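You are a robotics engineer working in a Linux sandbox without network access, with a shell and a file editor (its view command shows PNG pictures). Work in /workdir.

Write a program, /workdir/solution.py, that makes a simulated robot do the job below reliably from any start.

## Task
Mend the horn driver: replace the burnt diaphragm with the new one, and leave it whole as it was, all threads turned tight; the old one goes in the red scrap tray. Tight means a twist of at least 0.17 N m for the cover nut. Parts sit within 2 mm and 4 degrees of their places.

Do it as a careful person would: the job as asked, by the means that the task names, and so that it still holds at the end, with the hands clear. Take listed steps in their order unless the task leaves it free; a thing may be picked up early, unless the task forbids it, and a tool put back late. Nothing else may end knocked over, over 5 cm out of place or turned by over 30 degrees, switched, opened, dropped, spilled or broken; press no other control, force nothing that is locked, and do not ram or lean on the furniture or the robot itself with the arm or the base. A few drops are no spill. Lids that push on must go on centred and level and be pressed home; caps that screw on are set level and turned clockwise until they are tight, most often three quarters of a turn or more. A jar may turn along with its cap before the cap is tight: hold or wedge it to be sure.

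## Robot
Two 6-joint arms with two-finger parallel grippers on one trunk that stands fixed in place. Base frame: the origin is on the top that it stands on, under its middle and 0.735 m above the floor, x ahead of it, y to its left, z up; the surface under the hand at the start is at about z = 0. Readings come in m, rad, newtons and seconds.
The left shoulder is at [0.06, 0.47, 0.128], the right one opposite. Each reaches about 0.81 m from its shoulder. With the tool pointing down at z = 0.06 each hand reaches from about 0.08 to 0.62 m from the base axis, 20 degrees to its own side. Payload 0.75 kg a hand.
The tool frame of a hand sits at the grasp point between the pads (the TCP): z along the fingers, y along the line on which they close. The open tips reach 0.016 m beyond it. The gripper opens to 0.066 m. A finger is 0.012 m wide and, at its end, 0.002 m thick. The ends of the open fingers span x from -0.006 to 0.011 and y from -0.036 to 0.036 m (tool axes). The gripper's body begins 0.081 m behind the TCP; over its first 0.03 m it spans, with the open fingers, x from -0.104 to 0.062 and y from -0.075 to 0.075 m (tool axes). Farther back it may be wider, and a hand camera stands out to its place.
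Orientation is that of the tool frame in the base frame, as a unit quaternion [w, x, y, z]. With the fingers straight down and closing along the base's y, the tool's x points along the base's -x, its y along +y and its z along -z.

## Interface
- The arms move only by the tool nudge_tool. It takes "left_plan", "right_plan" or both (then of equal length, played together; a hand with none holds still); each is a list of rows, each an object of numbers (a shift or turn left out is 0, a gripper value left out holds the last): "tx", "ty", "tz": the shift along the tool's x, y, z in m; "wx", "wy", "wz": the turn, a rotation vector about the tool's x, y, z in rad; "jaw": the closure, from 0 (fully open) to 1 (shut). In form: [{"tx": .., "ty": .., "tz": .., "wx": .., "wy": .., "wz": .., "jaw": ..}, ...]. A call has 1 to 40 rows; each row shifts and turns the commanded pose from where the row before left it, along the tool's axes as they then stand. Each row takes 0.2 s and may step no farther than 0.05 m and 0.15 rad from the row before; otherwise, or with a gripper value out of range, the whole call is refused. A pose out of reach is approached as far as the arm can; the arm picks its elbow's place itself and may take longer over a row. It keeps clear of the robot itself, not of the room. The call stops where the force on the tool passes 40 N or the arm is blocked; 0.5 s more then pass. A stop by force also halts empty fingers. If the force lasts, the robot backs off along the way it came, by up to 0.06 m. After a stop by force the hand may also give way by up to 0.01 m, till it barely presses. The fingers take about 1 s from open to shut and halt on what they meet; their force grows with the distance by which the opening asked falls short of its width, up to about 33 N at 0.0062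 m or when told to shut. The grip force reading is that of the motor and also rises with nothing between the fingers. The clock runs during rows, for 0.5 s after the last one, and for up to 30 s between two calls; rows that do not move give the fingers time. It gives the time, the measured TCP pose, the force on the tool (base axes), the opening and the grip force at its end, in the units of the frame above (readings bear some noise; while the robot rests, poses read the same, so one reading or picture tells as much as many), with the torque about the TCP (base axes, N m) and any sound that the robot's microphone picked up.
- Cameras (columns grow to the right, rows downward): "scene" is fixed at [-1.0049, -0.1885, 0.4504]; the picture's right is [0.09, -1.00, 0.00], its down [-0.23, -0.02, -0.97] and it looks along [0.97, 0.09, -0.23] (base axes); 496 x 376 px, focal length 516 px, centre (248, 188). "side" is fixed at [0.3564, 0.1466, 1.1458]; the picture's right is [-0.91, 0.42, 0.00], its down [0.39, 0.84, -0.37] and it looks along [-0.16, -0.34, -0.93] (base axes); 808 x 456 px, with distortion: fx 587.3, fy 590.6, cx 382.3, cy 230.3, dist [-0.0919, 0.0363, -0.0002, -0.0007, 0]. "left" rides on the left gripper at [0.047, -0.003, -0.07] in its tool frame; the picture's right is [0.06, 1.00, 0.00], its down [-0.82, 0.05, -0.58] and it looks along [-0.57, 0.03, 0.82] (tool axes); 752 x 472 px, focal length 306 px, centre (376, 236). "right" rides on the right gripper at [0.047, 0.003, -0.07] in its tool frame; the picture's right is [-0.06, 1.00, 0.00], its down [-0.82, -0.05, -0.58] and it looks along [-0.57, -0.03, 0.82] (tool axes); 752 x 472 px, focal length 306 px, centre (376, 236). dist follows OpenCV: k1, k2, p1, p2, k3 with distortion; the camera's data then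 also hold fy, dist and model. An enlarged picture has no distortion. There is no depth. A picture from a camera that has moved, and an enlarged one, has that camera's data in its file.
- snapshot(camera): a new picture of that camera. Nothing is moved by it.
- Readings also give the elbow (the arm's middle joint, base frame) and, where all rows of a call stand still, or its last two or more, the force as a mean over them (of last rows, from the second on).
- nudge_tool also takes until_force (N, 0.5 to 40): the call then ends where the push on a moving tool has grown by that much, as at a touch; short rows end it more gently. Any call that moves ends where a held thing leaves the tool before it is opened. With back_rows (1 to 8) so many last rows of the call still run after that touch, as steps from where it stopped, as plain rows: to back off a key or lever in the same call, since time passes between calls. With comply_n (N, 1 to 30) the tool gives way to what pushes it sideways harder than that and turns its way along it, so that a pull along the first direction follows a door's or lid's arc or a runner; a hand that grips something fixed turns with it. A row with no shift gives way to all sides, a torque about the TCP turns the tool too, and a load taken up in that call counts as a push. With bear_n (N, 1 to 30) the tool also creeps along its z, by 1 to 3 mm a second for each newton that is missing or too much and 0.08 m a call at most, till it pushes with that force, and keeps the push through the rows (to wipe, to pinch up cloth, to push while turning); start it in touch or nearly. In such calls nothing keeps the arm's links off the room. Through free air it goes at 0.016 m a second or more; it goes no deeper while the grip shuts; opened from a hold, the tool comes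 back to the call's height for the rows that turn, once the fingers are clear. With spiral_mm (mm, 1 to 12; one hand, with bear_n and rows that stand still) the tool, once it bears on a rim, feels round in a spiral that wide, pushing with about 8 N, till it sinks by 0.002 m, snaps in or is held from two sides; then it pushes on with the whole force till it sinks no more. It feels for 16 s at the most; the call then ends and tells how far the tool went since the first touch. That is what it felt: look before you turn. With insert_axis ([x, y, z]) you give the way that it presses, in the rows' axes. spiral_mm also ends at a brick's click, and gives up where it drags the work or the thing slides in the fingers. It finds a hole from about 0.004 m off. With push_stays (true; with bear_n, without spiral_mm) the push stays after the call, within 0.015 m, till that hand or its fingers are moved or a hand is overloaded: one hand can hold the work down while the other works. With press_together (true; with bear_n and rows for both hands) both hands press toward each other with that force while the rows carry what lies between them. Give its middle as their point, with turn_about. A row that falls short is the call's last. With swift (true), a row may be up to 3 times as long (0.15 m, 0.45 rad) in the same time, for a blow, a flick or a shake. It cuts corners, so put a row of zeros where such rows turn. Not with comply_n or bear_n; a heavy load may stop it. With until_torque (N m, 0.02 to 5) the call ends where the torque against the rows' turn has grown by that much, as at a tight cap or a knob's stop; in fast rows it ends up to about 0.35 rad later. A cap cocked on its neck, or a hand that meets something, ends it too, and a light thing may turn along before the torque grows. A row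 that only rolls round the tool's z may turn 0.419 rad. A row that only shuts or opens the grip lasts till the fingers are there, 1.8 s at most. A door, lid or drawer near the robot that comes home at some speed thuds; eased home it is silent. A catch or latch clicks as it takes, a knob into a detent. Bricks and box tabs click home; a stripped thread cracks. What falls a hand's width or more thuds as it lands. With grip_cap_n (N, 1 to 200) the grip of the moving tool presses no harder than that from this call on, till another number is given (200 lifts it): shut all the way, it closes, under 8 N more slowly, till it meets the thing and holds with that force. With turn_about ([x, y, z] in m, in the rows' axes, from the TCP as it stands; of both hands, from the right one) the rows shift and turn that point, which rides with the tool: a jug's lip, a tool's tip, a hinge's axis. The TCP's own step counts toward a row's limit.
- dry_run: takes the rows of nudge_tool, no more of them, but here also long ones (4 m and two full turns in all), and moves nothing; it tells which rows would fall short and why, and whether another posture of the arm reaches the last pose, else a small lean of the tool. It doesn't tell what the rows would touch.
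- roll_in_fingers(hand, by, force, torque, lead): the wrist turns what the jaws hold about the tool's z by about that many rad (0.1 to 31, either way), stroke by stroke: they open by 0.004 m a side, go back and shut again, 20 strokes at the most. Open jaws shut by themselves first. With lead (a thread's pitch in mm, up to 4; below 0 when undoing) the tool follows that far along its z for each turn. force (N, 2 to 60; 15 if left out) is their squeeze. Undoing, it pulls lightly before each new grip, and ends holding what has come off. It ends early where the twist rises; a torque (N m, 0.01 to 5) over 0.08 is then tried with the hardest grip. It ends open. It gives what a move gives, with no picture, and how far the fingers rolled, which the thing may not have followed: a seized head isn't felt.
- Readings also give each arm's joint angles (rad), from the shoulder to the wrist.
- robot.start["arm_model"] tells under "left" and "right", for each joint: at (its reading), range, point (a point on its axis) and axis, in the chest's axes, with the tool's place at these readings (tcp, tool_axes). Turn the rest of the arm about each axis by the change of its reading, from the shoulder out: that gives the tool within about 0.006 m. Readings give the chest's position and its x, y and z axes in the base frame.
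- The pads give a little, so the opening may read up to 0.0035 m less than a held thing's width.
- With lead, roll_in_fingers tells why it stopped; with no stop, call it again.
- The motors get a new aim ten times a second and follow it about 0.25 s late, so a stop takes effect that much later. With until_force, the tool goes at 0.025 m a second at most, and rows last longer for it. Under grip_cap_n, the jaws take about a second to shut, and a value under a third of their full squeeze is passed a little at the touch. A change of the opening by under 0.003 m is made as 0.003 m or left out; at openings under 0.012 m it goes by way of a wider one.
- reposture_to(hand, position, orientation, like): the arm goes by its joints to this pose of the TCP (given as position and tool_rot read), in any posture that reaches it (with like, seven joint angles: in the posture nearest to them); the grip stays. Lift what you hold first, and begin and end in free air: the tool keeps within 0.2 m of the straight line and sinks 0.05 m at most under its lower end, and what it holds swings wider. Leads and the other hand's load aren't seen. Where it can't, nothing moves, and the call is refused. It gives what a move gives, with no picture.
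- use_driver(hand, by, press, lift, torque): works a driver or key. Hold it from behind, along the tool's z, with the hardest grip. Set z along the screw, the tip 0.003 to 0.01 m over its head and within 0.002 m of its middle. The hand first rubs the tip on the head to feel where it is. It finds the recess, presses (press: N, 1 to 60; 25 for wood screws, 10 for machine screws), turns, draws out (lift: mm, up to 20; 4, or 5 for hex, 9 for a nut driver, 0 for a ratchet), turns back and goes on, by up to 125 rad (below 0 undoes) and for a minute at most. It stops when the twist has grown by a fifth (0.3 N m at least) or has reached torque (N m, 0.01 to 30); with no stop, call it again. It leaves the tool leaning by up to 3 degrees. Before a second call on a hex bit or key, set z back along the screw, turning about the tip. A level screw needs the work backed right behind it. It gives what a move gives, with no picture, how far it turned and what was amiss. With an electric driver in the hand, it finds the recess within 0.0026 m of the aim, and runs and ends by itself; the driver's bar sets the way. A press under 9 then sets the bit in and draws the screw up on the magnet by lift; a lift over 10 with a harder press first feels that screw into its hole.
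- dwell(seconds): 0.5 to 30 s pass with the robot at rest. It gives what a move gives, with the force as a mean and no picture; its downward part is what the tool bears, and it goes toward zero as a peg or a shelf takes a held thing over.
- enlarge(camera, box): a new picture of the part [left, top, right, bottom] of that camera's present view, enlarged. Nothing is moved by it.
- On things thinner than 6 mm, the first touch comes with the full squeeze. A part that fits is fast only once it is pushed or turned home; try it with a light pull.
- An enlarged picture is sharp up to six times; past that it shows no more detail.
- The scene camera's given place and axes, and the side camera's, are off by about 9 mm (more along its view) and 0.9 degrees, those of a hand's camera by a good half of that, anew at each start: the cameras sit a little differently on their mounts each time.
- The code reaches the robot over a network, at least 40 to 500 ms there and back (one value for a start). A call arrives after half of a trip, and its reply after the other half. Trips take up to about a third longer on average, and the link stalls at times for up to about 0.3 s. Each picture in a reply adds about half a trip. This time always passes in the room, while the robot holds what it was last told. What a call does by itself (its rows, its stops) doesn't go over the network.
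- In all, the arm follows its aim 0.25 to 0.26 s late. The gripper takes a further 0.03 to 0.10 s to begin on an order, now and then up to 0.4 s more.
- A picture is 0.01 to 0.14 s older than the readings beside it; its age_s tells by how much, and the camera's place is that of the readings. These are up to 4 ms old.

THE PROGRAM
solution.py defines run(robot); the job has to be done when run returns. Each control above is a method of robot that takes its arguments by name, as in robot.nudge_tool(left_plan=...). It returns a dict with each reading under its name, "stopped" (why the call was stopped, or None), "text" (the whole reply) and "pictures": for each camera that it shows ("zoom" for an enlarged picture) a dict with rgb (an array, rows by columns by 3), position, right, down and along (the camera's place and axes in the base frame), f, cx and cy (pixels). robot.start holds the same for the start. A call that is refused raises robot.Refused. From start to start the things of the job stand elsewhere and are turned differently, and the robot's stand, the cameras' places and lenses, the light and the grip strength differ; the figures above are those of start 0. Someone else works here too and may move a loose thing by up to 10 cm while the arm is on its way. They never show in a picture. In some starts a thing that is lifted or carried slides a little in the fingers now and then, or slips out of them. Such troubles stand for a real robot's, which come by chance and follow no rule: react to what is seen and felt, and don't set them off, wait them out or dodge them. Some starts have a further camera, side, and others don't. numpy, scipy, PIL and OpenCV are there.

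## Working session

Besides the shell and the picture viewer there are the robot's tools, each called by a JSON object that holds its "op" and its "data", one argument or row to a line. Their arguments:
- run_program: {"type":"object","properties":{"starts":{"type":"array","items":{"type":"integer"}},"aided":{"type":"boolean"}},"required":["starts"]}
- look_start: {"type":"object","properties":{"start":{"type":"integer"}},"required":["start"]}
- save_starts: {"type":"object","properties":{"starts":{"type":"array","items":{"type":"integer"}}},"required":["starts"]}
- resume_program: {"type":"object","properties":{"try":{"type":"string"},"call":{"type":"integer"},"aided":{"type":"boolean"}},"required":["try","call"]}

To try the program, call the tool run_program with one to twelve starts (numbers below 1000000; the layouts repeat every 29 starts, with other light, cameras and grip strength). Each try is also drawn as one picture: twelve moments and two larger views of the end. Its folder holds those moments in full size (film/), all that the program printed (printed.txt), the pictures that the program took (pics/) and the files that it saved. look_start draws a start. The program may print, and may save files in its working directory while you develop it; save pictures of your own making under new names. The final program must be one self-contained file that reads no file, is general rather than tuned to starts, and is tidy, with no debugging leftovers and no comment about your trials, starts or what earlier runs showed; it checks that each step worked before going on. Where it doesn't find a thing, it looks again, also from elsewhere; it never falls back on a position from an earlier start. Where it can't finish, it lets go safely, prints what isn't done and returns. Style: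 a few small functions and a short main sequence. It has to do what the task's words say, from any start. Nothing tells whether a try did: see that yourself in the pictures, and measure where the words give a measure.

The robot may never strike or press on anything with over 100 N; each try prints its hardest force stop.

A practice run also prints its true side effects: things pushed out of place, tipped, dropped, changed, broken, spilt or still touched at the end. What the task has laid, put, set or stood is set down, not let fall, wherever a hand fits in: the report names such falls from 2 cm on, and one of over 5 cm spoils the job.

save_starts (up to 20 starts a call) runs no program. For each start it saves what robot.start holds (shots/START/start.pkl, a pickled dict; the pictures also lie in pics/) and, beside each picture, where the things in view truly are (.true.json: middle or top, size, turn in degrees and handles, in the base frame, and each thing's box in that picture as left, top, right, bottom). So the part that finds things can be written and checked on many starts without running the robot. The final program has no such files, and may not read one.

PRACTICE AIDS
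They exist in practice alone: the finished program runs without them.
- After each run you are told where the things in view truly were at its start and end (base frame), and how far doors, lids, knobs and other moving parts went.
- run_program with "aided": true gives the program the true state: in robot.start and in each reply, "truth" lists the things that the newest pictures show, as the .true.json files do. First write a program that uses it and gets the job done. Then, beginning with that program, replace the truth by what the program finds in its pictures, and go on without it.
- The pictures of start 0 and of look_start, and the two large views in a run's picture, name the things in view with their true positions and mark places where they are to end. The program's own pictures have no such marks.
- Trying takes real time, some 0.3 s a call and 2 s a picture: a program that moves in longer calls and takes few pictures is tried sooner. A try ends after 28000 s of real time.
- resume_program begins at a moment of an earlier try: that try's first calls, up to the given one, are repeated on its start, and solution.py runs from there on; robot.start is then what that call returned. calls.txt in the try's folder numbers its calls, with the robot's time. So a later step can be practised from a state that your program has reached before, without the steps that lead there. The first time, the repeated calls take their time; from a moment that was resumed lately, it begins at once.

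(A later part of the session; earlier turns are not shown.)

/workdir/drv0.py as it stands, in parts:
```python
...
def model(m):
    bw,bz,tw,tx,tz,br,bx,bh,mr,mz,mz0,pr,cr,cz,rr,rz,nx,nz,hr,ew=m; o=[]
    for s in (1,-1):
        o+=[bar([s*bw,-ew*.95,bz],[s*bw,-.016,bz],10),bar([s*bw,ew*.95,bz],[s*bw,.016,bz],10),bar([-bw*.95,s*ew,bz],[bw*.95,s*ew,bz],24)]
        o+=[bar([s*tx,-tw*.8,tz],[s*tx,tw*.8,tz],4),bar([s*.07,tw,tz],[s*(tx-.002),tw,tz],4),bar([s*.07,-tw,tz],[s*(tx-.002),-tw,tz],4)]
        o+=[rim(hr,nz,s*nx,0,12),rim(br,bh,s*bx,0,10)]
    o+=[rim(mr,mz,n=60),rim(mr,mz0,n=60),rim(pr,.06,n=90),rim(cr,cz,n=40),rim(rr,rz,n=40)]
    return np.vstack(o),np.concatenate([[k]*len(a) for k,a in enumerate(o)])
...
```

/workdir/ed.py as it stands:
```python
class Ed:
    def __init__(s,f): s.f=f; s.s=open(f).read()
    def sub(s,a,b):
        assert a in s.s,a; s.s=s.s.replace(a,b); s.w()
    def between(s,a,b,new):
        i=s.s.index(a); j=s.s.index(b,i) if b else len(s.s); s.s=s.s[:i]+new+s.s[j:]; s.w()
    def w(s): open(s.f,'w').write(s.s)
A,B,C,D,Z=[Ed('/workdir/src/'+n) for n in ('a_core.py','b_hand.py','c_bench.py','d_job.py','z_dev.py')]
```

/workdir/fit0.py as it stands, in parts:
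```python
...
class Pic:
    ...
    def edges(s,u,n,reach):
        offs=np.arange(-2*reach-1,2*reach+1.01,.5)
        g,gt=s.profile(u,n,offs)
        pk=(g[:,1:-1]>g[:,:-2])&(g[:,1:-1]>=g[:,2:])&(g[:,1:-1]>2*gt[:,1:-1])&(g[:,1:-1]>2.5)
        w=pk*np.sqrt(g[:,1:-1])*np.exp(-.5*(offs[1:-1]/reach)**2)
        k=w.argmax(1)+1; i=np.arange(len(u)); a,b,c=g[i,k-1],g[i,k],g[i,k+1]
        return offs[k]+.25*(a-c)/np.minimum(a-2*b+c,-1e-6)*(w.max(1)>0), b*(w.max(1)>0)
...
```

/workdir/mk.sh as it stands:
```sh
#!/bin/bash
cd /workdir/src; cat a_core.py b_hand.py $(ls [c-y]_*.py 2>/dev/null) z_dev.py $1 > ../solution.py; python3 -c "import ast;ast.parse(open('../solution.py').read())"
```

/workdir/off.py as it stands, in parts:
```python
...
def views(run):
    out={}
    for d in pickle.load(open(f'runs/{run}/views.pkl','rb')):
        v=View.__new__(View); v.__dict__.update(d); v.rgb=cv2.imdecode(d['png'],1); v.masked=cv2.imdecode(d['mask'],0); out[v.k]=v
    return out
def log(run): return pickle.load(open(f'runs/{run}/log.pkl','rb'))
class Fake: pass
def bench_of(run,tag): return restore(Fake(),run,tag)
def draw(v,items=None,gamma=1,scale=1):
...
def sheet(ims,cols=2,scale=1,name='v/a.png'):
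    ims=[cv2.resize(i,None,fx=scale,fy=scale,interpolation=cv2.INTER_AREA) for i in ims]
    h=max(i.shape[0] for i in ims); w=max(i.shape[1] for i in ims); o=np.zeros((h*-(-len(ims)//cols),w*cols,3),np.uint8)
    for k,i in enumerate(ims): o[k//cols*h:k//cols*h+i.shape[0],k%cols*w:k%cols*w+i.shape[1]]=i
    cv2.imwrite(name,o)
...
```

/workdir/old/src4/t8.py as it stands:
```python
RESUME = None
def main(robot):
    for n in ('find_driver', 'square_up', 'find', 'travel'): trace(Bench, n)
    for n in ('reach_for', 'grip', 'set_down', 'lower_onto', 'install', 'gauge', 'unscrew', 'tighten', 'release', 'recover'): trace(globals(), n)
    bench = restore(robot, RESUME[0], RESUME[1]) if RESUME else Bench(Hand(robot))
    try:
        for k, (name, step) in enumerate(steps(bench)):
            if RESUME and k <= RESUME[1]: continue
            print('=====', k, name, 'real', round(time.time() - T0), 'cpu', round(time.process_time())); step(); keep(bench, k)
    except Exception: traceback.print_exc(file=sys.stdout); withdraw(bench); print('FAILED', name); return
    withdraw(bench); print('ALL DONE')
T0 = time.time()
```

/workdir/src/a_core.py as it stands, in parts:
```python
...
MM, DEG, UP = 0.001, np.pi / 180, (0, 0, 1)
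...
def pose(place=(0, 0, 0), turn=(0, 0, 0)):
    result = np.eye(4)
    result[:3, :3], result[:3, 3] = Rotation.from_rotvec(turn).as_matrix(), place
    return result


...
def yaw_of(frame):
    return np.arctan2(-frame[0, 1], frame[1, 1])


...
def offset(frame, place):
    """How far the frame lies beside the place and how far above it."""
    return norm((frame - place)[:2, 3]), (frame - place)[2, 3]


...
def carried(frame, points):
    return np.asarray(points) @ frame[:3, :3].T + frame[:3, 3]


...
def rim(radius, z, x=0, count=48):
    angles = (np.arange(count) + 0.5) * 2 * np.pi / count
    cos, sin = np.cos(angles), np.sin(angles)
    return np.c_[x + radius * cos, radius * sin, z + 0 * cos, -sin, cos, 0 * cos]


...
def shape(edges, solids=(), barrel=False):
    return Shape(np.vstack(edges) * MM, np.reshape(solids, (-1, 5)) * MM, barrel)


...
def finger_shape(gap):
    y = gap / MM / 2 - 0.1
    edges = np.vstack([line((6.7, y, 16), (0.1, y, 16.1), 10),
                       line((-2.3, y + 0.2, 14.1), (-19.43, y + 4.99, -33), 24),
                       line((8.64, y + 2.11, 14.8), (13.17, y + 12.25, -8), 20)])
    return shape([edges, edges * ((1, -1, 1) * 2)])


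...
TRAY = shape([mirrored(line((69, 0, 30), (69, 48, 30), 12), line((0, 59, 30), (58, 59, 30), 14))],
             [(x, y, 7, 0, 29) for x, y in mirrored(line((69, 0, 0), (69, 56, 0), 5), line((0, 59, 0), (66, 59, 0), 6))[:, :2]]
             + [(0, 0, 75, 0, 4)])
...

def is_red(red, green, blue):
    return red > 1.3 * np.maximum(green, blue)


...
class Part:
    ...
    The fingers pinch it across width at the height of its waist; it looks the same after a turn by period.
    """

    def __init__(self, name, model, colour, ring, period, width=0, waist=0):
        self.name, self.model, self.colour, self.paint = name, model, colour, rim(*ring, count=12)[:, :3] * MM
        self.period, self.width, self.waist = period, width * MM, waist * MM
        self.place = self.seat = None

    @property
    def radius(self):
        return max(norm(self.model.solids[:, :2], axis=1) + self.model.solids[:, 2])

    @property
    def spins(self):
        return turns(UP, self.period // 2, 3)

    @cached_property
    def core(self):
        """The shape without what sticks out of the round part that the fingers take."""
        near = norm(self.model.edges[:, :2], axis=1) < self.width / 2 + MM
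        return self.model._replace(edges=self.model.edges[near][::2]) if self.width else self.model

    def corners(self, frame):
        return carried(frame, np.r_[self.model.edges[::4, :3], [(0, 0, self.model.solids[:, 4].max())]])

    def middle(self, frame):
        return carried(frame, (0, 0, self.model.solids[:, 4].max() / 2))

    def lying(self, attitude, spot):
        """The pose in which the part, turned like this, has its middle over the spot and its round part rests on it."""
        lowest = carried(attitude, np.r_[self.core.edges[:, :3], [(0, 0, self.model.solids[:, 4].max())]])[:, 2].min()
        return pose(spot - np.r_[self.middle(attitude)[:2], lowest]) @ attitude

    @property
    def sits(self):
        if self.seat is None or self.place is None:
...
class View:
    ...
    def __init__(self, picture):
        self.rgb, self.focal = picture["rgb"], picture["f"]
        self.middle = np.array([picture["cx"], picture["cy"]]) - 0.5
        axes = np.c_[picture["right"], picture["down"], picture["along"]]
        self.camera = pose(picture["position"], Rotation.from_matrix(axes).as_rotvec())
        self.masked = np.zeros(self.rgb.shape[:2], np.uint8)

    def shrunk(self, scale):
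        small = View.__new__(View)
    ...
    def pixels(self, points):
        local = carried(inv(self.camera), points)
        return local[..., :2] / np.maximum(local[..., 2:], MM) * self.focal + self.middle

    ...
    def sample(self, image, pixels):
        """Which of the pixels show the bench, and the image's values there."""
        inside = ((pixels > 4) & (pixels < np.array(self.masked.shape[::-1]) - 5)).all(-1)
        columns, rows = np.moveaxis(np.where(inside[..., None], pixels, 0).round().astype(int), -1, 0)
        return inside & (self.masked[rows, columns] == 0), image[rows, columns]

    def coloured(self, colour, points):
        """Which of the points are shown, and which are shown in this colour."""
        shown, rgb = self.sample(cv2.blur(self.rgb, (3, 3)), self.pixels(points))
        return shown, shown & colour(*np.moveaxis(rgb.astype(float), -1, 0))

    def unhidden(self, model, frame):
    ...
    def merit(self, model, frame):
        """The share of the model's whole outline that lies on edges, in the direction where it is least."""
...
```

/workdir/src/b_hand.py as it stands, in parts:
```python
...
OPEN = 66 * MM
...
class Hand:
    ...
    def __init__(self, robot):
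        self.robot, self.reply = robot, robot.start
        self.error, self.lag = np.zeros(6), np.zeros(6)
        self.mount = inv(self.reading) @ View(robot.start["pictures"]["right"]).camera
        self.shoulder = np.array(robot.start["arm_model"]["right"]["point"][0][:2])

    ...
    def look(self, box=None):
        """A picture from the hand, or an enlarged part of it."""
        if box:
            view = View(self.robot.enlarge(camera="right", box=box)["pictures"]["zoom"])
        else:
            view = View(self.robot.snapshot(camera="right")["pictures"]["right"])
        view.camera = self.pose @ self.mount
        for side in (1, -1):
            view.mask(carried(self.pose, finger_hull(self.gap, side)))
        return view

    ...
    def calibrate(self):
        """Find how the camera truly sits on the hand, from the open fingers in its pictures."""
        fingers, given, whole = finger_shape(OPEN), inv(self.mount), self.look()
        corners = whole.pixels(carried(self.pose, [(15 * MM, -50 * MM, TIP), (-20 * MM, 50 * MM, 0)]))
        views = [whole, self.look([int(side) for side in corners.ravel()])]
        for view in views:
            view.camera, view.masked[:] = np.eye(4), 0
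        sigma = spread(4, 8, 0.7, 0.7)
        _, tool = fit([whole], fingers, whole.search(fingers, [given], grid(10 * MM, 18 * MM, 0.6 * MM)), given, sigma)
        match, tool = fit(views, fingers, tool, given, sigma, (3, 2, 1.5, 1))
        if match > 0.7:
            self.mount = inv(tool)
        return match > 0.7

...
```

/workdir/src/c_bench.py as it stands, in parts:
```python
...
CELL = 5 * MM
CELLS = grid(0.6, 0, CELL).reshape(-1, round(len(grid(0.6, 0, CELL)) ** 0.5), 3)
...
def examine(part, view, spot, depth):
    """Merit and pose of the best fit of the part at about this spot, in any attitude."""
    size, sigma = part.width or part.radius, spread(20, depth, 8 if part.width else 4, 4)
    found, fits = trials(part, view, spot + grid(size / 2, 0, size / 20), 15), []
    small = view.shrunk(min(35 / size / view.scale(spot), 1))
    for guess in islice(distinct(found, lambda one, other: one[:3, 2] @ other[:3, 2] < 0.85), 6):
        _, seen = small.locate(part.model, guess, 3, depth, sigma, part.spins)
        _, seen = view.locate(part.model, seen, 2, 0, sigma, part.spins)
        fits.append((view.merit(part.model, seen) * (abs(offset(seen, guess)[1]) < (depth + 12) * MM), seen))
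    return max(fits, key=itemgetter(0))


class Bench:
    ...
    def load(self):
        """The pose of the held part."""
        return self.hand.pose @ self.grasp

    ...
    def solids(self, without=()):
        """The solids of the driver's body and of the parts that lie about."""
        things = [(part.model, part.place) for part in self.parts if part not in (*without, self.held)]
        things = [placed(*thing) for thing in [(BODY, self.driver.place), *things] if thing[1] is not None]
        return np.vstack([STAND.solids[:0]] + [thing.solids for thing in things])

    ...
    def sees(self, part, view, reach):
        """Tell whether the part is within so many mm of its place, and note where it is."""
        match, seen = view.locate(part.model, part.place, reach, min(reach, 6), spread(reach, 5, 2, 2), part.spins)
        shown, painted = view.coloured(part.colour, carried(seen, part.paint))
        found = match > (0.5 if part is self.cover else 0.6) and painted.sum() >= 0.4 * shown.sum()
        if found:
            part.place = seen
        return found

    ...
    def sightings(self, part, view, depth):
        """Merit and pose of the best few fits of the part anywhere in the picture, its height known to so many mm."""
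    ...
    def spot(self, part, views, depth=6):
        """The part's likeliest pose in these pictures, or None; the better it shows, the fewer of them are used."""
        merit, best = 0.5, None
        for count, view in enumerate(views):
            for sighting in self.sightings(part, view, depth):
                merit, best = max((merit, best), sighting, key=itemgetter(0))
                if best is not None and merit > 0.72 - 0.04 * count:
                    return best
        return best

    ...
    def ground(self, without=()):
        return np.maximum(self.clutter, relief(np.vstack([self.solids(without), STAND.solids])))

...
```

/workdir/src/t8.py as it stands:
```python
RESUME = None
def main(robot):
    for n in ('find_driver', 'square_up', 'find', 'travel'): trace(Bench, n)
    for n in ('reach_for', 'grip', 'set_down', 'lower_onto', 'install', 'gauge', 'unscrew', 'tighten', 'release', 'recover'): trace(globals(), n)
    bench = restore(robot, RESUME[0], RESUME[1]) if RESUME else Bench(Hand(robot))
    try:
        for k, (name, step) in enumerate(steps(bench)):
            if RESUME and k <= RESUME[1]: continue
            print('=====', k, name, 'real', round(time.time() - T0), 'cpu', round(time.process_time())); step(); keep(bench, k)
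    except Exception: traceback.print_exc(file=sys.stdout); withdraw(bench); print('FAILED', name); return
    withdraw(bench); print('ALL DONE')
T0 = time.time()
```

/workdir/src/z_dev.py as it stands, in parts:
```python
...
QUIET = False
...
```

View /workdir/v/a.png

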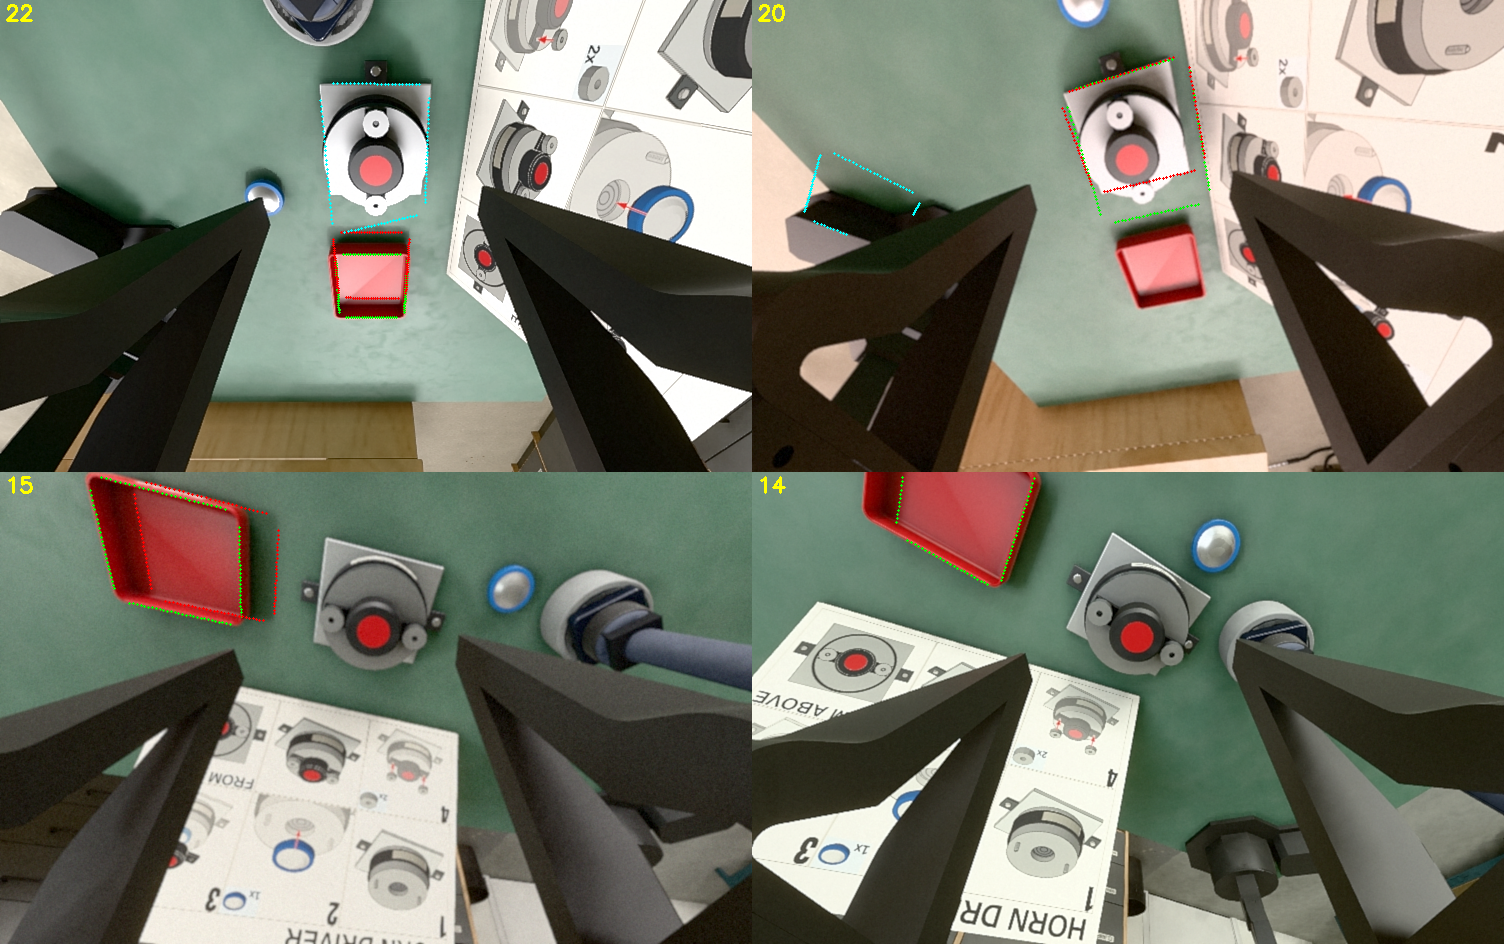

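```bash
cd /workdir && export OMP_NUM_THREADS=1 && cat > /tmp/e4.py <<'E'
from ed import *
A.between('    def corners(self, frame):', '    @property\n    def sits', '''    @property
    def axis(self):
        return np.outer((0, self.model.solids[:, 4].max()), UP)

    def corners(self, frame):
        return carried(frame, np.r_[self.model.edges[::4, :3], self.axis])

    def middle(self, frame):
        return carried(frame, self.axis.mean(0))

    def lying(self, attitude, spot):
        """The pose in which the part, turned like this, has its middle over the spot and its round part rests on it."""
        lowest = carried(attitude, np.r_[self.core.edges[:, :3], self.axis])[:, 2].min()
        return pose(spot - np.r_[self.middle(attitude)[:2], lowest]) @ attitude

    def shows_colour(self, view, frame):
        shown, painted = view.coloured(self.colour, carried(frame, self.paint))
        return painted.sum() >= 0.4 * shown.sum()

''')
C.sub('''        shown, painted = view.coloured(part.colour, carried(seen, part.paint))
        found = match > (0.5 if part is self.cover else 0.6) and painted.sum() >= 0.4 * shown.sum()
''','''        found = match > (0.5 if part is self.cover else 0.6) and part.shows_colour(view, seen)
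''')
C.sub('''        fits.append((view.merit(part.model, seen) * (abs(offset(seen, guess)[1]) < (depth + 12) * MM), seen))
''','''        likely = abs(offset(seen, guess)[1]) < (depth + 12) * MM and part.shows_colour(view, seen)
        fits.append((view.merit(part.model, seen) * likely, seen))
''')
C.sub('merit > 0.72 - 0.04 * count','merit > 0.75 - 0.02 * count')
E
PYTHONPATH=. python3 /tmp/e4.py && (timeout 500 python3 /tmp/reg.py 022_start14 022_start11 021_start63 > /tmp/r1.txt 2>&1 & timeout 500 python3 /tmp/reg.py 021_start41 022_start9 022_start17 > /tmp/r2.txt 2>&1; wait; cat /tmp/r1.txt /tmp/r2.txt)
```

```text
022_start14 driver [(0.85, 1), (0.23, 205), (0.0, 232)] 8s
    new diaphragm [(0.42,252,139),(0.44,258,126)] [(0.35,276,147),(0.35,239,38),(0.3,259,75),(0.33,276,147),(0.47,254,52)] [(0.94,1,1),(0.43,284,115),(0.34,231,42),(0.4,271,150),(0.4,275,151),(0.4,296,55),(0.45,288,125)] [(0.41,6,4),(0.3,294,87),(0.31,235,155),(0.55,264,93)] [(0.54,1,3),(0.38,221,72)] [(0.84,4,37),(0.49,259,88),(0.43,233,56)] 43s
    scrap tray [] [(0.41,4,3)] [] [(0.61,37,1),(0.58,0,1)] [(1.0,10,1),(0.37,101,3)] [(0.48,42,4)] 13s
022_start11 driver [(0.84, 6), (0.18, 129)] 4s
    new diaphragm [(0.87,2,5),(0.35,127,44)] [(0.62,1,2)] [(0.81,1,2),(0.35,144,25)] [(0.87,2,2)] [] [(0.92,2,7)] 11s
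    scrap tray [(0.39,5,3)] [(0.81,4,1)] [] [] [] [] 7s
021_start63 driver [(0.83, 17), (0.24, 228), (0.2, 170)] 7s
    new diaphragm [(0.84,1,2),(0.36,121,144),(0.42,160,52),(0.35,121,144),(0.35,118,69)] [(0.85,0,0),(0.31,209,44),(0.4,105,35),(0.31,215,141)] [(0.64,1,2),(0.36,223,108),(0.41,189,41),(0.51,186,44)] [(0.75,1,2),(0.37,136,131),(0.35,168,94)] [(0.5,3,11)] [] 30s
    scrap tray [(0.47,4,2)] [(1.0,0,0)] [] [] [(1.0,2,1)] [(0.49,3,1)] 12s
021_start41 driver [(0.87, 11), (0.25, 209), (0.1, 230)] 8s
    new diaphragm [(0.62,3,14),(0.35,119,44)] [(1.0,1,7)] [(0.54,3,54),(0.32,211,114),(0.34,162,54),(0.39,170,78)] [(0.71,2,2),(0.33,189,57),(0.36,124,28),(0.3,123,43)] [(1.0,4,17)] [(0.82,0,2),(0.48,151,88),(0.31,168,56)] 36s
    scrap tray [] [(0.44,1,0)] [] [(0.57,6,6)] [(0.98,1,1)] [(0.47,37,4)] 12s
022_start9 driver [(0.86, 22), (0.17, 144), (0.32, 188)] 8s
    new diaphragm [(0.57,1,3),(0.41,161,81),(0.32,204,76),(0.57,1,4),(0.46,165,66)] [(0.6,2,145),(0.35,135,50),(0.36,168,140)] [(0.95,0,2),(0.64,148,51),(0.37,261,45),(0.33,181,147),(0.34,170,39),(0.38,170,63),(0.34,264,6)] [(0.95,1,1),(0.41,170,79),(0.47,177,54),(0.47,205,162)] [(0.4,1,3),(0.35,99,141)] [(0.99,2,4)] 45s
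    scrap tray [(0.35,39,3),(0.38,2,1)] [(0.41,40,5)] [] [(0.39,3,0)] [(1.0,9,1),(1.0,9,1)] [(0.36,47,2)] 11s
022_start17 driver [(0.85, 7), (0.0, 161), (0.17, 181)] 9s
    new diaphragm [(0.84,1,1)] [] [(0.77,4,162)] [(0.85,1,3)] [] [(0.58,2,8)] 7s
    scrap tray [(0.44,2,1)] [(0.63,0,1)] [] [(0.35,2,1)] [(1.0,0,1)] [(0.47,3,2)] 15s
```

```bash
cd /workdir && export OMP_NUM_THREADS=1 && cat > /tmp/a.py <<'E'
exec(open('off.py').read()); QUIET=True
import os
for run in sorted(os.listdir('runs')):
    if not run.startswith(('021','022')): continue
    V=views(run); b=bench_of(run,0); ks=[k for k in sorted(V) if k<=pickle.load(open(f'runs/{run}/ck_0.pkl','rb'))['n']]
    vs=[V[k] for k in ks if V[k].camera0[2,3]>0.3 and norm(V[k].camera[:3,3])>0.01]
    F=[]; T=[]; W=[]
    free=(distance_transform_edt(b.ground()==0)*CELL>0.02)&(norm(CELLS[...,:2]-b.driver.place[:2,3],axis=2)<0.22)
    for v in vs:
        m=cv2.erode(v.masked,np.ones((25,25)))>0
        F.append(np.median(v.rgb[m].astype(float),0))
        sh,rgb=v.sample(cv2.blur(v.rgb,(3,3)),v.pixels(CELLS[free])); T.append(rgb[sh].astype(float))
    F=np.array(F); T=np.vstack(T); f=np.mean(F,0)
    gr=T[:,1]/T[:,0]; gb=T[:,1]/T[:,2]
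    print(run.ljust(14),'finger',f.round(),'g/r %.2f(%.2f) g/b %.2f(%.2f)'%(f[1]/f[0],np.std(F[:,1]/F[:,0]),f[1]/f[2],np.std(F[:,1]/F[:,2])),'table g/r',np.percentile(gr,[3,10,50]),'norm',np.percentile(gr,[3,10,50])*f[0]/f[1],'g/b',np.percentile(gb,[3,50]),np.percentile(gb,[3,50])*f[2]/f[1])
E
python3 /tmp/a.py
```

```text
021_start107   finger [15. 14.  5.] g/r 0.96(0.07) g/b 2.67(0.79) table g/r [1.24 1.28 1.41] norm [1.29 1.34 1.47] g/b [1.13 1.22] [0.42 0.46]
021_start31    finger [49. 46. 41.] g/r 0.93(0.03) g/b 1.13(0.08) table g/r [1.19 1.22 1.29] norm [1.27 1.31 1.38] g/b [1.09 1.16] [0.97 1.02]
021_start41    finger [32. 31. 20.] g/r 0.96(0.03) g/b 1.50(0.40) table g/r [1.28 1.32 1.42] norm [1.32 1.37 1.47] g/b [1.16 1.25] [0.77 0.83]
021_start52    finger [30. 26. 22.] g/r 0.87(0.03) g/b 1.17(0.15) table g/r [1.17 1.21 1.3 ] norm [1.34 1.38 1.49] g/b [1.19 1.27] [1.01 1.08]
021_start63    finger [34. 30. 24.] g/r 0.91(0.04) g/b 1.28(0.27) table g/r [1.26 1.3  1.39] norm [1.38 1.43 1.52] g/b [1.18 1.26] [0.92 0.98]
021_start74    finger [22. 22. 16.] g/r 0.99(0.06) g/b 1.33(0.34) table g/r [1.17 1.21 1.32] norm [1.18 1.22 1.34] g/b [1.14 1.22] [0.86 0.91]
021_start85    finger [30. 33. 37.] g/r 1.13(0.19) g/b 0.90(0.07) table g/r [1.2  1.23 1.35] norm [1.06 1.09 1.2 ] g/b [1.09 1.13] [1.21 1.26]
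021_start96    finger [27. 24. 16.] g/r 0.91(0.03) g/b 1.55(0.50) table g/r [1.18 1.22 1.36] norm [1.3  1.34 1.5 ] g/b [1.18 1.29] [0.76 0.84]
022_start11    finger [35. 27. 18.] g/r 0.77(0.03) g/b 1.48(0.40) table g/r [1.11 1.13 1.19] norm [1.45 1.48 1.55] g/b [1.14 1.19] [0.77 0.81]
022_start12    finger [39. 40. 36.] g/r 1.02(0.05) g/b 1.10(0.10) table g/r [1.19 1.24 1.33] norm [1.17 1.21 1.3 ] g/b [1.13 1.18] [1.03 1.08]
022_start13    finger [31. 29. 26.] g/r 0.96(0.04) g/b 1.15(0.37) table g/r [1.23 1.26 1.38] norm [1.29 1.32 1.44] g/b [1.07 1.14] [0.94 0.99]
022_start14    finger [24. 24. 19.] g/r 1.01(0.04) g/b 1.29(0.24) table g/r [1.18 1.22 1.34] norm [1.17 1.21 1.32] g/b [1.1  1.18] [0.85 0.91]
022_start15    finger [34. 29. 20.] g/r 0.84(0.04) g/b 1.40(0.36) table g/r [1.22 1.25 1.34] norm [1.45 1.49 1.6 ] g/b [1.17 1.25] [0.83 0.89]
022_start16    finger [17. 19. 21.] g/r 1.11(0.09) g/b 0.92(0.13) table g/r [1.29 1.34 1.51] norm [1.17 1.21 1.36] g/b [1.1  1.21] [1.19 1.31]
022_start17    finger [29. 23. 10.] g/r 0.82(0.04) g/b 2.40(1.03) table g/r [1.22 1.27 1.43] norm [1.49 1.56 1.76] g/b [1.3 1.5] [0.54 0.63]
022_start19    finger [16. 17. 13.] g/r 1.09(0.12) g/b 1.35(0.59) table g/r [1.24 1.28 1.44] norm [1.14 1.18 1.32] g/b [1.11 1.19] [0.82 0.88]
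022_start20    finger [27. 22. 17.] g/r 0.81(0.02) g/b 1.32(0.21) table g/r [1.13 1.17 1.24] norm [1.39 1.45 1.54] g/b [1.15 1.22] [0.88 0.92]
022_start21    finger [37. 35. 26.] g/r 0.95(0.06) g/b 1.32(0.32) table g/r [1.26 1.29 1.38] norm [1.33 1.36 1.46] g/b [1.11 1.18] [0.84 0.89]
022_start8     finger [16. 18. 18.] g/r 1.19(0.06) g/b 1.04(0.18) table g/r [1.24 1.28 1.4 ] norm [1.04 1.08 1.18] g/b [1.05 1.12] [1.01 1.07]
022_start9     finger [11. 13. 12.] g/r 1.12(0.08) g/b 1.04(0.16) table g/r [1.2  1.23 1.34] norm [1.07 1.09 1.19] g/b [1.06 1.12] [1.02 1.07]/tmp/a.py:14: RuntimeWarning: divide by zero encountered in divide
  gr=T[:,1]/T[:,0]; gb=T[:,1]/T[:,2]
```

```bash
cd /workdir && export OMP_NUM_THREADS=1 && ls shots | wc -l && cat > /tmp/a.py <<'E'
exec(open('off.py').read()); QUIET=True
import os
def mat(v):
    rgb=v.rgb[::4,::4].reshape(-1,3).astype(float); rgb=rgb[np.argsort(rgb[:,0]-rgb[:,1])[:len(rgb)//4]]
    m=np.median(rgb,0); return m/m[1]
R=[]
for run in sorted(os.listdir('runs')):
    if not run.startswith(('021','022')): continue
    V=views(run); b=bench_of(run,0); ks=[k for k in sorted(V) if k<=pickle.load(open(f'runs/{run}/ck_0.pkl','rb'))['n']]
    vs=[V[k] for k in ks if V[k].camera0[2,3]>0.3 and norm(V[k].camera[:3,3])>0.01]
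    T=[]; free=(distance_transform_edt(b.ground()==0)*CELL>0.02)&(norm(CELLS[...,:2]-b.driver.place[:2,3],axis=2)<0.22)
    for v in vs:
        sh,rgb=v.sample(cv2.blur(v.rgb,(3,3)),v.pixels(CELLS[free])); T.append(rgb[sh].astype(float))
    T=np.vstack(T)+.1; m=mat(V[ks[0]]); R.append(m)
    T=T/m*(0.72,1,0.81); gr=T[:,1]/T[:,0]; gb=T[:,1]/T[:,2]
    # neutral: the driver's top
    N=[]
    for v in vs:
        sh,rgb=v.sample(cv2.blur(v.rgb,(3,3)),v.pixels(carried(b.driver.place,rim(45,60,count=40)[:,:3]*MM))); N.append(rgb[sh].astype(float))
    N=np.vstack(N)+.1; N0=N[:,1]/N[:,0]; N=N/m*(0.72,1,0.81)
    print(run.ljust(14),m,'table g/r',np.percentile(gr,[1,3,10,50]),'g/b',np.percentile(gb,[3,50]),'metal g/r',np.percentile(N[:,1]/N[:,0],[50,90]),'raw',np.percentile(N0,[50,90]))
print(np.median(R,0))
E
python3 /tmp/a.py
```

```text
29
021_start107   [0.74 1.   0.85] table g/r [1.26 1.28 1.32 1.46] g/b [1.19 1.28] metal g/r [1.08 1.1 ] raw [1.04 1.07]
021_start31    [0.79 1.   0.88] table g/r [1.22 1.3  1.34 1.41] g/b [1.19 1.26] metal g/r [1.07 1.09] raw [0.98 1.  ]
021_start41    [0.73 1.   0.83] table g/r [1.27 1.29 1.34 1.44] g/b [1.18 1.28] metal g/r [1.05 1.07] raw [1.03 1.05]
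021_start52    [0.8 1.  0.8] table g/r [1.27 1.29 1.34 1.44] g/b [1.17 1.25] metal g/r [1.06 1.08] raw [0.96 0.97]
021_start63    [0.72 1.   0.8 ] table g/r [1.25 1.27 1.31 1.39] g/b [1.16 1.24] metal g/r [1.01 1.03] raw [1.   1.03]
021_start74    [0.79 1.   0.84] table g/r [1.21 1.27 1.32 1.44] g/b [1.18 1.26] metal g/r [1.08 1.12] raw [0.98 1.03]
021_start85    [0.78 1.   0.89] table g/r [1.28 1.29 1.33 1.46] g/b [1.2  1.24] metal g/r [1.12 1.14] raw [1.03 1.06]
021_start96    [0.8  1.   0.82] table g/r [1.29 1.31 1.35 1.5 ] g/b [1.2  1.32] metal g/r [1.08 1.11] raw [0.97 1.  ]
022_start11    [0.86 1.   0.86] table g/r [1.3  1.33 1.36 1.43] g/b [1.21 1.27] metal g/r [1.09 1.11] raw [0.91 0.93]
022_start12    [0.79 1.   0.86] table g/r [1.29 1.31 1.36 1.46] g/b [1.21 1.26] metal g/r [1.13 1.15] raw [1.02 1.05]
022_start13    [0.75 1.   0.91] table g/r [1.27 1.28 1.32 1.43] g/b [1.2  1.27] metal g/r [1.07 1.08] raw [1.02 1.04]
022_start14    [0.8  1.   0.88] table g/r [1.29 1.3  1.35 1.48] g/b [1.2  1.28] metal g/r [1.1  1.11] raw [1. 1.]
022_start15    [0.77 1.   0.82] table g/r [1.28 1.3  1.33 1.43] g/b [1.19 1.27] metal g/r [1.04 1.07] raw [0.97 1.01]
022_start16    [0.67 1.   0.83] table g/r [1.08 1.2  1.24 1.4 ] g/b [1.12 1.23] metal g/r [0.97 1.04] raw [1.05 1.12]
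022_start17    [0.74 1.   0.72] table g/r [1.23 1.26 1.31 1.48] g/b [1.16 1.34] metal g/r [0.98 1.03] raw [0.95 0.99]
022_start19    [0.75 1.   0.87] table g/r [1.29 1.3  1.34 1.5 ] g/b [1.19 1.28] metal g/r [1.09 1.36] raw [1.04 1.3 ]
022_start20    [0.82 1.   0.84] table g/r [1.26 1.29 1.34 1.42] g/b [1.19 1.26] metal g/r [1.08 1.1 ] raw [0.95 0.96]
022_start21    [0.74 1.   0.87] table g/r [1.28 1.3  1.34 1.43] g/b [1.19 1.27] metal g/r [1.07 1.12] raw [1.04 1.08]
022_start8     [0.76 1.   0.92] table g/r [1.27 1.3  1.35 1.47] g/b [1.19 1.26] metal g/r [1.11 1.43] raw [1.05 1.36]
022_start9     [0.78 1.   0.92] table g/r [1.28 1.3  1.33 1.45] g/b [1.2  1.27] metal g/r [1.1  1.17] raw [1.02 1.07]
[0.77 1.   0.85]
```

```bash
cd /workdir && export OMP_NUM_THREADS=1 && cat > /tmp/e5.py <<'E'
from ed import *
A.sub('''        self.masked = np.zeros(self.rgb.shape[:2], np.uint8)

''','''        self.masked, self.gains = np.zeros(self.rgb.shape[:2], np.uint8), np.ones(3)

''')
A.sub('''        return shown, shown & colour(*np.moveaxis(rgb.astype(float), -1, 0))
''','''        return shown, shown & colour(*np.moveaxis(rgb * self.gains, -1, 0))

    def balance(self):
        """Gains that undo the camera's colour cast, taking the greenest quarter of the picture for the table."""
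        rgb = self.rgb[::4, ::4].reshape(-1, 3).astype(float)
        table = np.median(rgb[np.argsort(rgb[:, 0] - rgb[:, 1])[:len(rgb) // 4]], 0)
        return TABLE_HUE * table[1] / table
''')
A.sub('''def is_red(red''','''TABLE_HUE = np.array([0.77, 1, 0.85])


def is_red(red''')
B.sub('self.error, self.lag = np.zeros(6), np.zeros(6)','self.error, self.lag, self.gains = np.zeros(6), np.zeros(6), np.ones(3)')
B.sub('''        view.camera = self.pose @ self.mount
        for side''','''        view.camera, view.gains = self.pose @ self.mount, self.gains
        for side''')
B.sub('''"""Find how the camera truly sits on the hand, from the open fingers in its pictures."""
        fingers, given, whole = finger_shape(OPEN), inv(self.mount), self.look()
''','''"""Find the camera's colour cast, and from the open fingers in its pictures how it truly sits on the hand."""
        fingers, given, whole = finger_shape(OPEN), inv(self.mount), self.look()
        self.gains = whole.balance()
''')
E
PYTHONPATH=. python3 /tmp/e5.py && python3 - <<'E'
s=open('/workdir/off.py').read()
s=s.replace("out[v.k]=v\n    return out","out[v.k]=v\n    g=out[min(out)].balance()\n    for v in out.values(): v.gains=g\n    return out")
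open('/workdir/off.py','w').write(s)
E
(timeout 500 python3 /tmp/reg.py 022_start11 022_start16 > /tmp/r1.txt 2>&1 & timeout 500 python3 /tmp/reg.py 022_start20 022_start8  > /tmp/r2.txt 2>&1; wait; cat /tmp/r1.txt /tmp/r2.txt); ./mk.sh t8.py
```

```text
022_start11 driver [(0.84, 6), (0.18, 157), (0.0, 370)] 9s
    new diaphragm [(0.87,2,5),(0.35,127,44),(0.35,127,44)] [(0.62,1,2)] [(0.81,1,2),(0.37,247,40),(0.35,248,41)] [(0.87,2,2)] [] [(0.92,2,7)] 26s
    scrap tray [(0.39,5,3)] [(0.85,0,1)] [] [] [(0.85,4,1),(0.36,103,3)] [(0.36,37,3)] 14s
022_start16 driver [(0.93, 26), (0.24, 220), (0.0, 118)] 9s
    new diaphragm [(0.46,227,116),(0.45,219,127),(0.42,214,147),(0.34,278,44)] [(0.86,0,0),(0.45,219,39),(0.43,221,66),(0.43,219,39)] [(1.0,4,20),(0.34,234,150),(0.32,289,117),(0.53,250,75),(0.32,231,61)] [(0.88,3,3),(0.56,232,94),(0.38,196,30),(0.3,280,139)] [(0.87,1,1),(0.34,133,143),(0.37,142,136)] [(1.0,2,17),(0.45,108,158),(0.43,216,94),(0.43,215,85)] 59s
    scrap tray [] [(0.46,2,1)] [] [(0.58,2,1)] [(0.95,1,1),(0.47,133,13)] [(0.48,1,1),(0.48,1,1)] 11s
022_start20 driver [(0.89, 23), (0.23, 214), (0.2, 297)] 11s
    new diaphragm [] [(0.52,1,8)] [(0.95,1,1),(0.33,190,44),(0.31,196,36),(0.4,230,151)] [(0.87,1,2),(0.36,192,31)] [(0.58,2,66)] [(1.0,2,12)] 23s
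    scrap tray [(0.36,39,4)] [(0.62,3,2)] [] [(0.5,36,6)] [(1.0,10,1),(0.35,104,2)] [(0.43,45,16)] 13s
022_start8 driver [(0.88, 15), (0.21, 139), (0.0, 117)] 9s
    new diaphragm [(0.88,0,2),(0.45,129,135),(0.43,204,113),(0.37,151,139),(0.43,125,134),(0.41,147,65),(0.47,169,123)] [(0.36,193,14),(0.43,158,27),(0.39,176,57),(0.43,142,71),(0.41,174,57)] [(0.97,2,1),(0.44,222,15),(0.45,195,38),(0.4,138,18),(0.38,183,36),(0.45,222,15),(0.4,157,137)] [(0.51,5,154),(0.38,139,73)] [(0.39,1,10)] [(0.93,2,20)] 44s
    scrap tray [(0.45,7,1)] [(0.75,39,4)] [] [(0.38,36,2)] [(1.0,7,1),(0.47,100,2)] [(0.39,42,2)] 14s
```

```bash
cd /workdir && export OMP_NUM_THREADS=1 && cat > /tmp/a.py <<'E'
exec(open('off.py').read()); QUIET=True; ims=[]
for run,i in (('022_start8',1),('022_start20',3),('022_start14',3),('022_start20',4)):
    V=views(run); b=bench_of(run,0); ks=[k for k in sorted(V) if k<=pickle.load(open(f'runs/{run}/ck_0.pkl','rb'))['n']]
    vs=[V[k] for k in ks if V[k].camera0[2,3]>0.3 and norm(V[k].camera[:3,3])>0.01]; v=vs[2+i]; vars(b.tray).pop('core',None); old=b.tray.place; b.tray.place=None
    S=list(b.sightings(b.tray,v,6)); print([(round(m,2),(f[:3,3]*1e3).round(),round(yaw_of(f)/DEG)) for m,f in S],old[:3,3]*1e3,v.merit(TRAY,old))
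    ims.append(draw(v,[(TRAY,f) for m,f in S[:1]]+[(TRAY,old)],0.8))
sheet(ims,2)
E
python3 /tmp/a.py
```

```text
[(np.float64(0.75), array([ 334., -296.,    3.]), -46), (np.float64(0.13), array([ 432., -392.,   -1.]), -42)] [ 364.43 -318.83    0.  ] 0.23635427318756638
[(np.float64(0.5), array([ 266., -194.,   -3.]), -45), (np.float64(0.0), array([ 241., -334.,    3.]), -41)] [ 293.48 -218.56    0.  ] 0.401238745499072
[(np.float64(0.61), array([ 273., -208.,    9.]), -45), (np.float64(0.05), array([ 370., -314.,   -0.]), -47)] [ 294.83 -237.31    0.  ] 0.5034296407941138
[(np.float64(1.0), array([ 299., -227.,  -15.]), -44), (np.float64(0.0), array([129., -64.,  62.]), -49), (np.float64(0.35), array([ 367., -293.,  -14.]), -44)] [ 293.48 -218.56    0.  ] 0.07372127855635804
```

View /workdir/v/a.png

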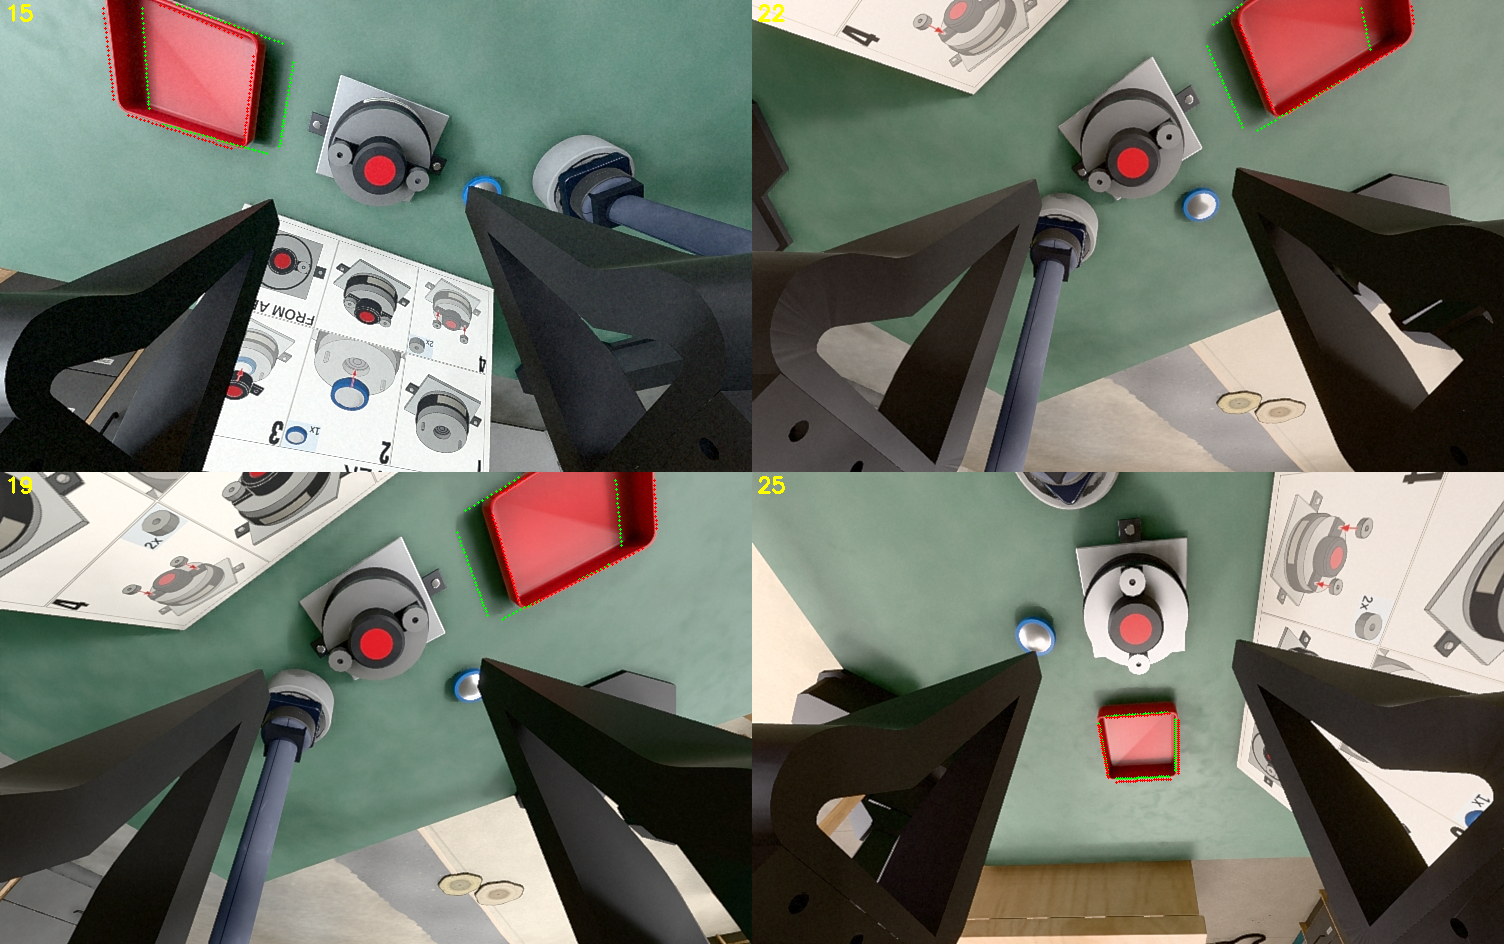

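```bash
cd /workdir && export OMP_NUM_THREADS=1 && cat > /tmp/a.py <<'E'
exec(open('off.py').read()); QUIET=True
import os
for run in sorted(os.listdir('runs')):
    if not run.startswith(('021','022')): continue
    V=views(run); b=bench_of(run,0); R=[]; C=[]
    for k,v in V.items():
        if norm(v.camera[:3,3])<0.01: continue
        for P,L in ((carried(b.tray.place,rim(35,20,count=12)[:,:3]*MM),R),(carried(b.driver.place,rim(8,86,count=12)[:,:3]*MM),C)):
            if L is C and k>30: continue
            sh,rgb=v.sample(cv2.blur(v.rgb,(3,3)),v.pixels(P)); rgb=rgb[sh]*v.gains+.1
            if len(rgb)>6 and v.camera[2,3]>0.16: L.append(np.percentile(rgb[:,0]/rgb[:,1:].max(1),20))
    print(run.ljust(14),np.sort(R)[:8],len(R),np.sort(C)[:3])
E
python3 /tmp/a.py
```

```text
021_start107   [1.66 1.79 2.03 2.12 2.19 3.45] 6 [0.89 0.9  2.3 ]
021_start31    [1.23 1.26 1.35 1.48 1.49 1.49 1.51 1.51] 20 [0.98 0.98 1.75]
021_start41    [1.97 1.98 2.05 2.14 2.14 2.16 2.16 2.17] 26 [0.98 1.13 3.06]
021_start52    [1.59 1.6  1.6  1.61 1.61 1.61 1.61 1.61] 42 [0.99 1.02 3.21]
021_start63    [1.67 1.68 1.69 1.7  1.71 1.71 1.71 1.74] 24 [2.11 4.66 6.28]
021_start74    [1.46 1.47 1.47 1.48 1.48 1.48 1.48 1.48] 25 [0.92 0.94 2.54]
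021_start85    [1.41 1.41 1.41 1.42 1.42 1.43 1.43 1.43] 15 [1.52 1.53 1.69]
021_start96    [1.52 1.52 1.53 1.53 1.53 1.53 1.55 1.55] 15 [0.99 1.03 2.13]
022_start11    [1.33 1.36 1.38 1.4  1.43 1.44 1.47 1.47] 18 [1.54 1.61 2.19]
022_start12    [1.37 1.51 1.51 1.53 1.54 1.56 1.84 2.34] 10 [1.04 1.54 1.68]
022_start13    [1.56 1.58 1.6  1.61 1.66 1.78 1.87 1.89] 14 [1.8  1.93 2.55]
022_start14    [1.5  1.51 1.52 1.52 1.53 1.53 1.53 1.55] 24 [1.41 1.72 2.41]
022_start15    [1.55 1.56 1.64 1.64 1.65 1.66 1.66 1.66] 31 [3.26 5.73 8.03]
022_start16    [1.78 1.85 1.87 1.9  1.9  1.96 1.99 2.  ] 20 [0.49 0.8  2.23]
022_start17    [2.25 2.41 2.73 3.01 3.17 3.48 4.14 6.91] 10 [2.73 2.76 4.08]
022_start19    [1.53 1.53 1.53 1.61 1.74 1.76 2.01 2.34] 11 [0.97 0.97 2.72]
022_start20    [1.44 1.51 1.51 1.55 1.58 1.64 1.65 1.68] 22 [1.04 1.04 2.56]
022_start21    [1.48 1.52 1.55 1.56 1.56 1.58 1.6  1.6 ] 26 [0.97 1.06 1.95]
022_start8     [1.22 1.45 1.46 1.46 1.47 1.47 1.47 1.48] 24 [0.94 0.97 1.71]
022_start9     [1.22 1.27 1.31 1.36 1.37 1.38 1.42 1.42] 14 [0.9  0.92 1.61]
```

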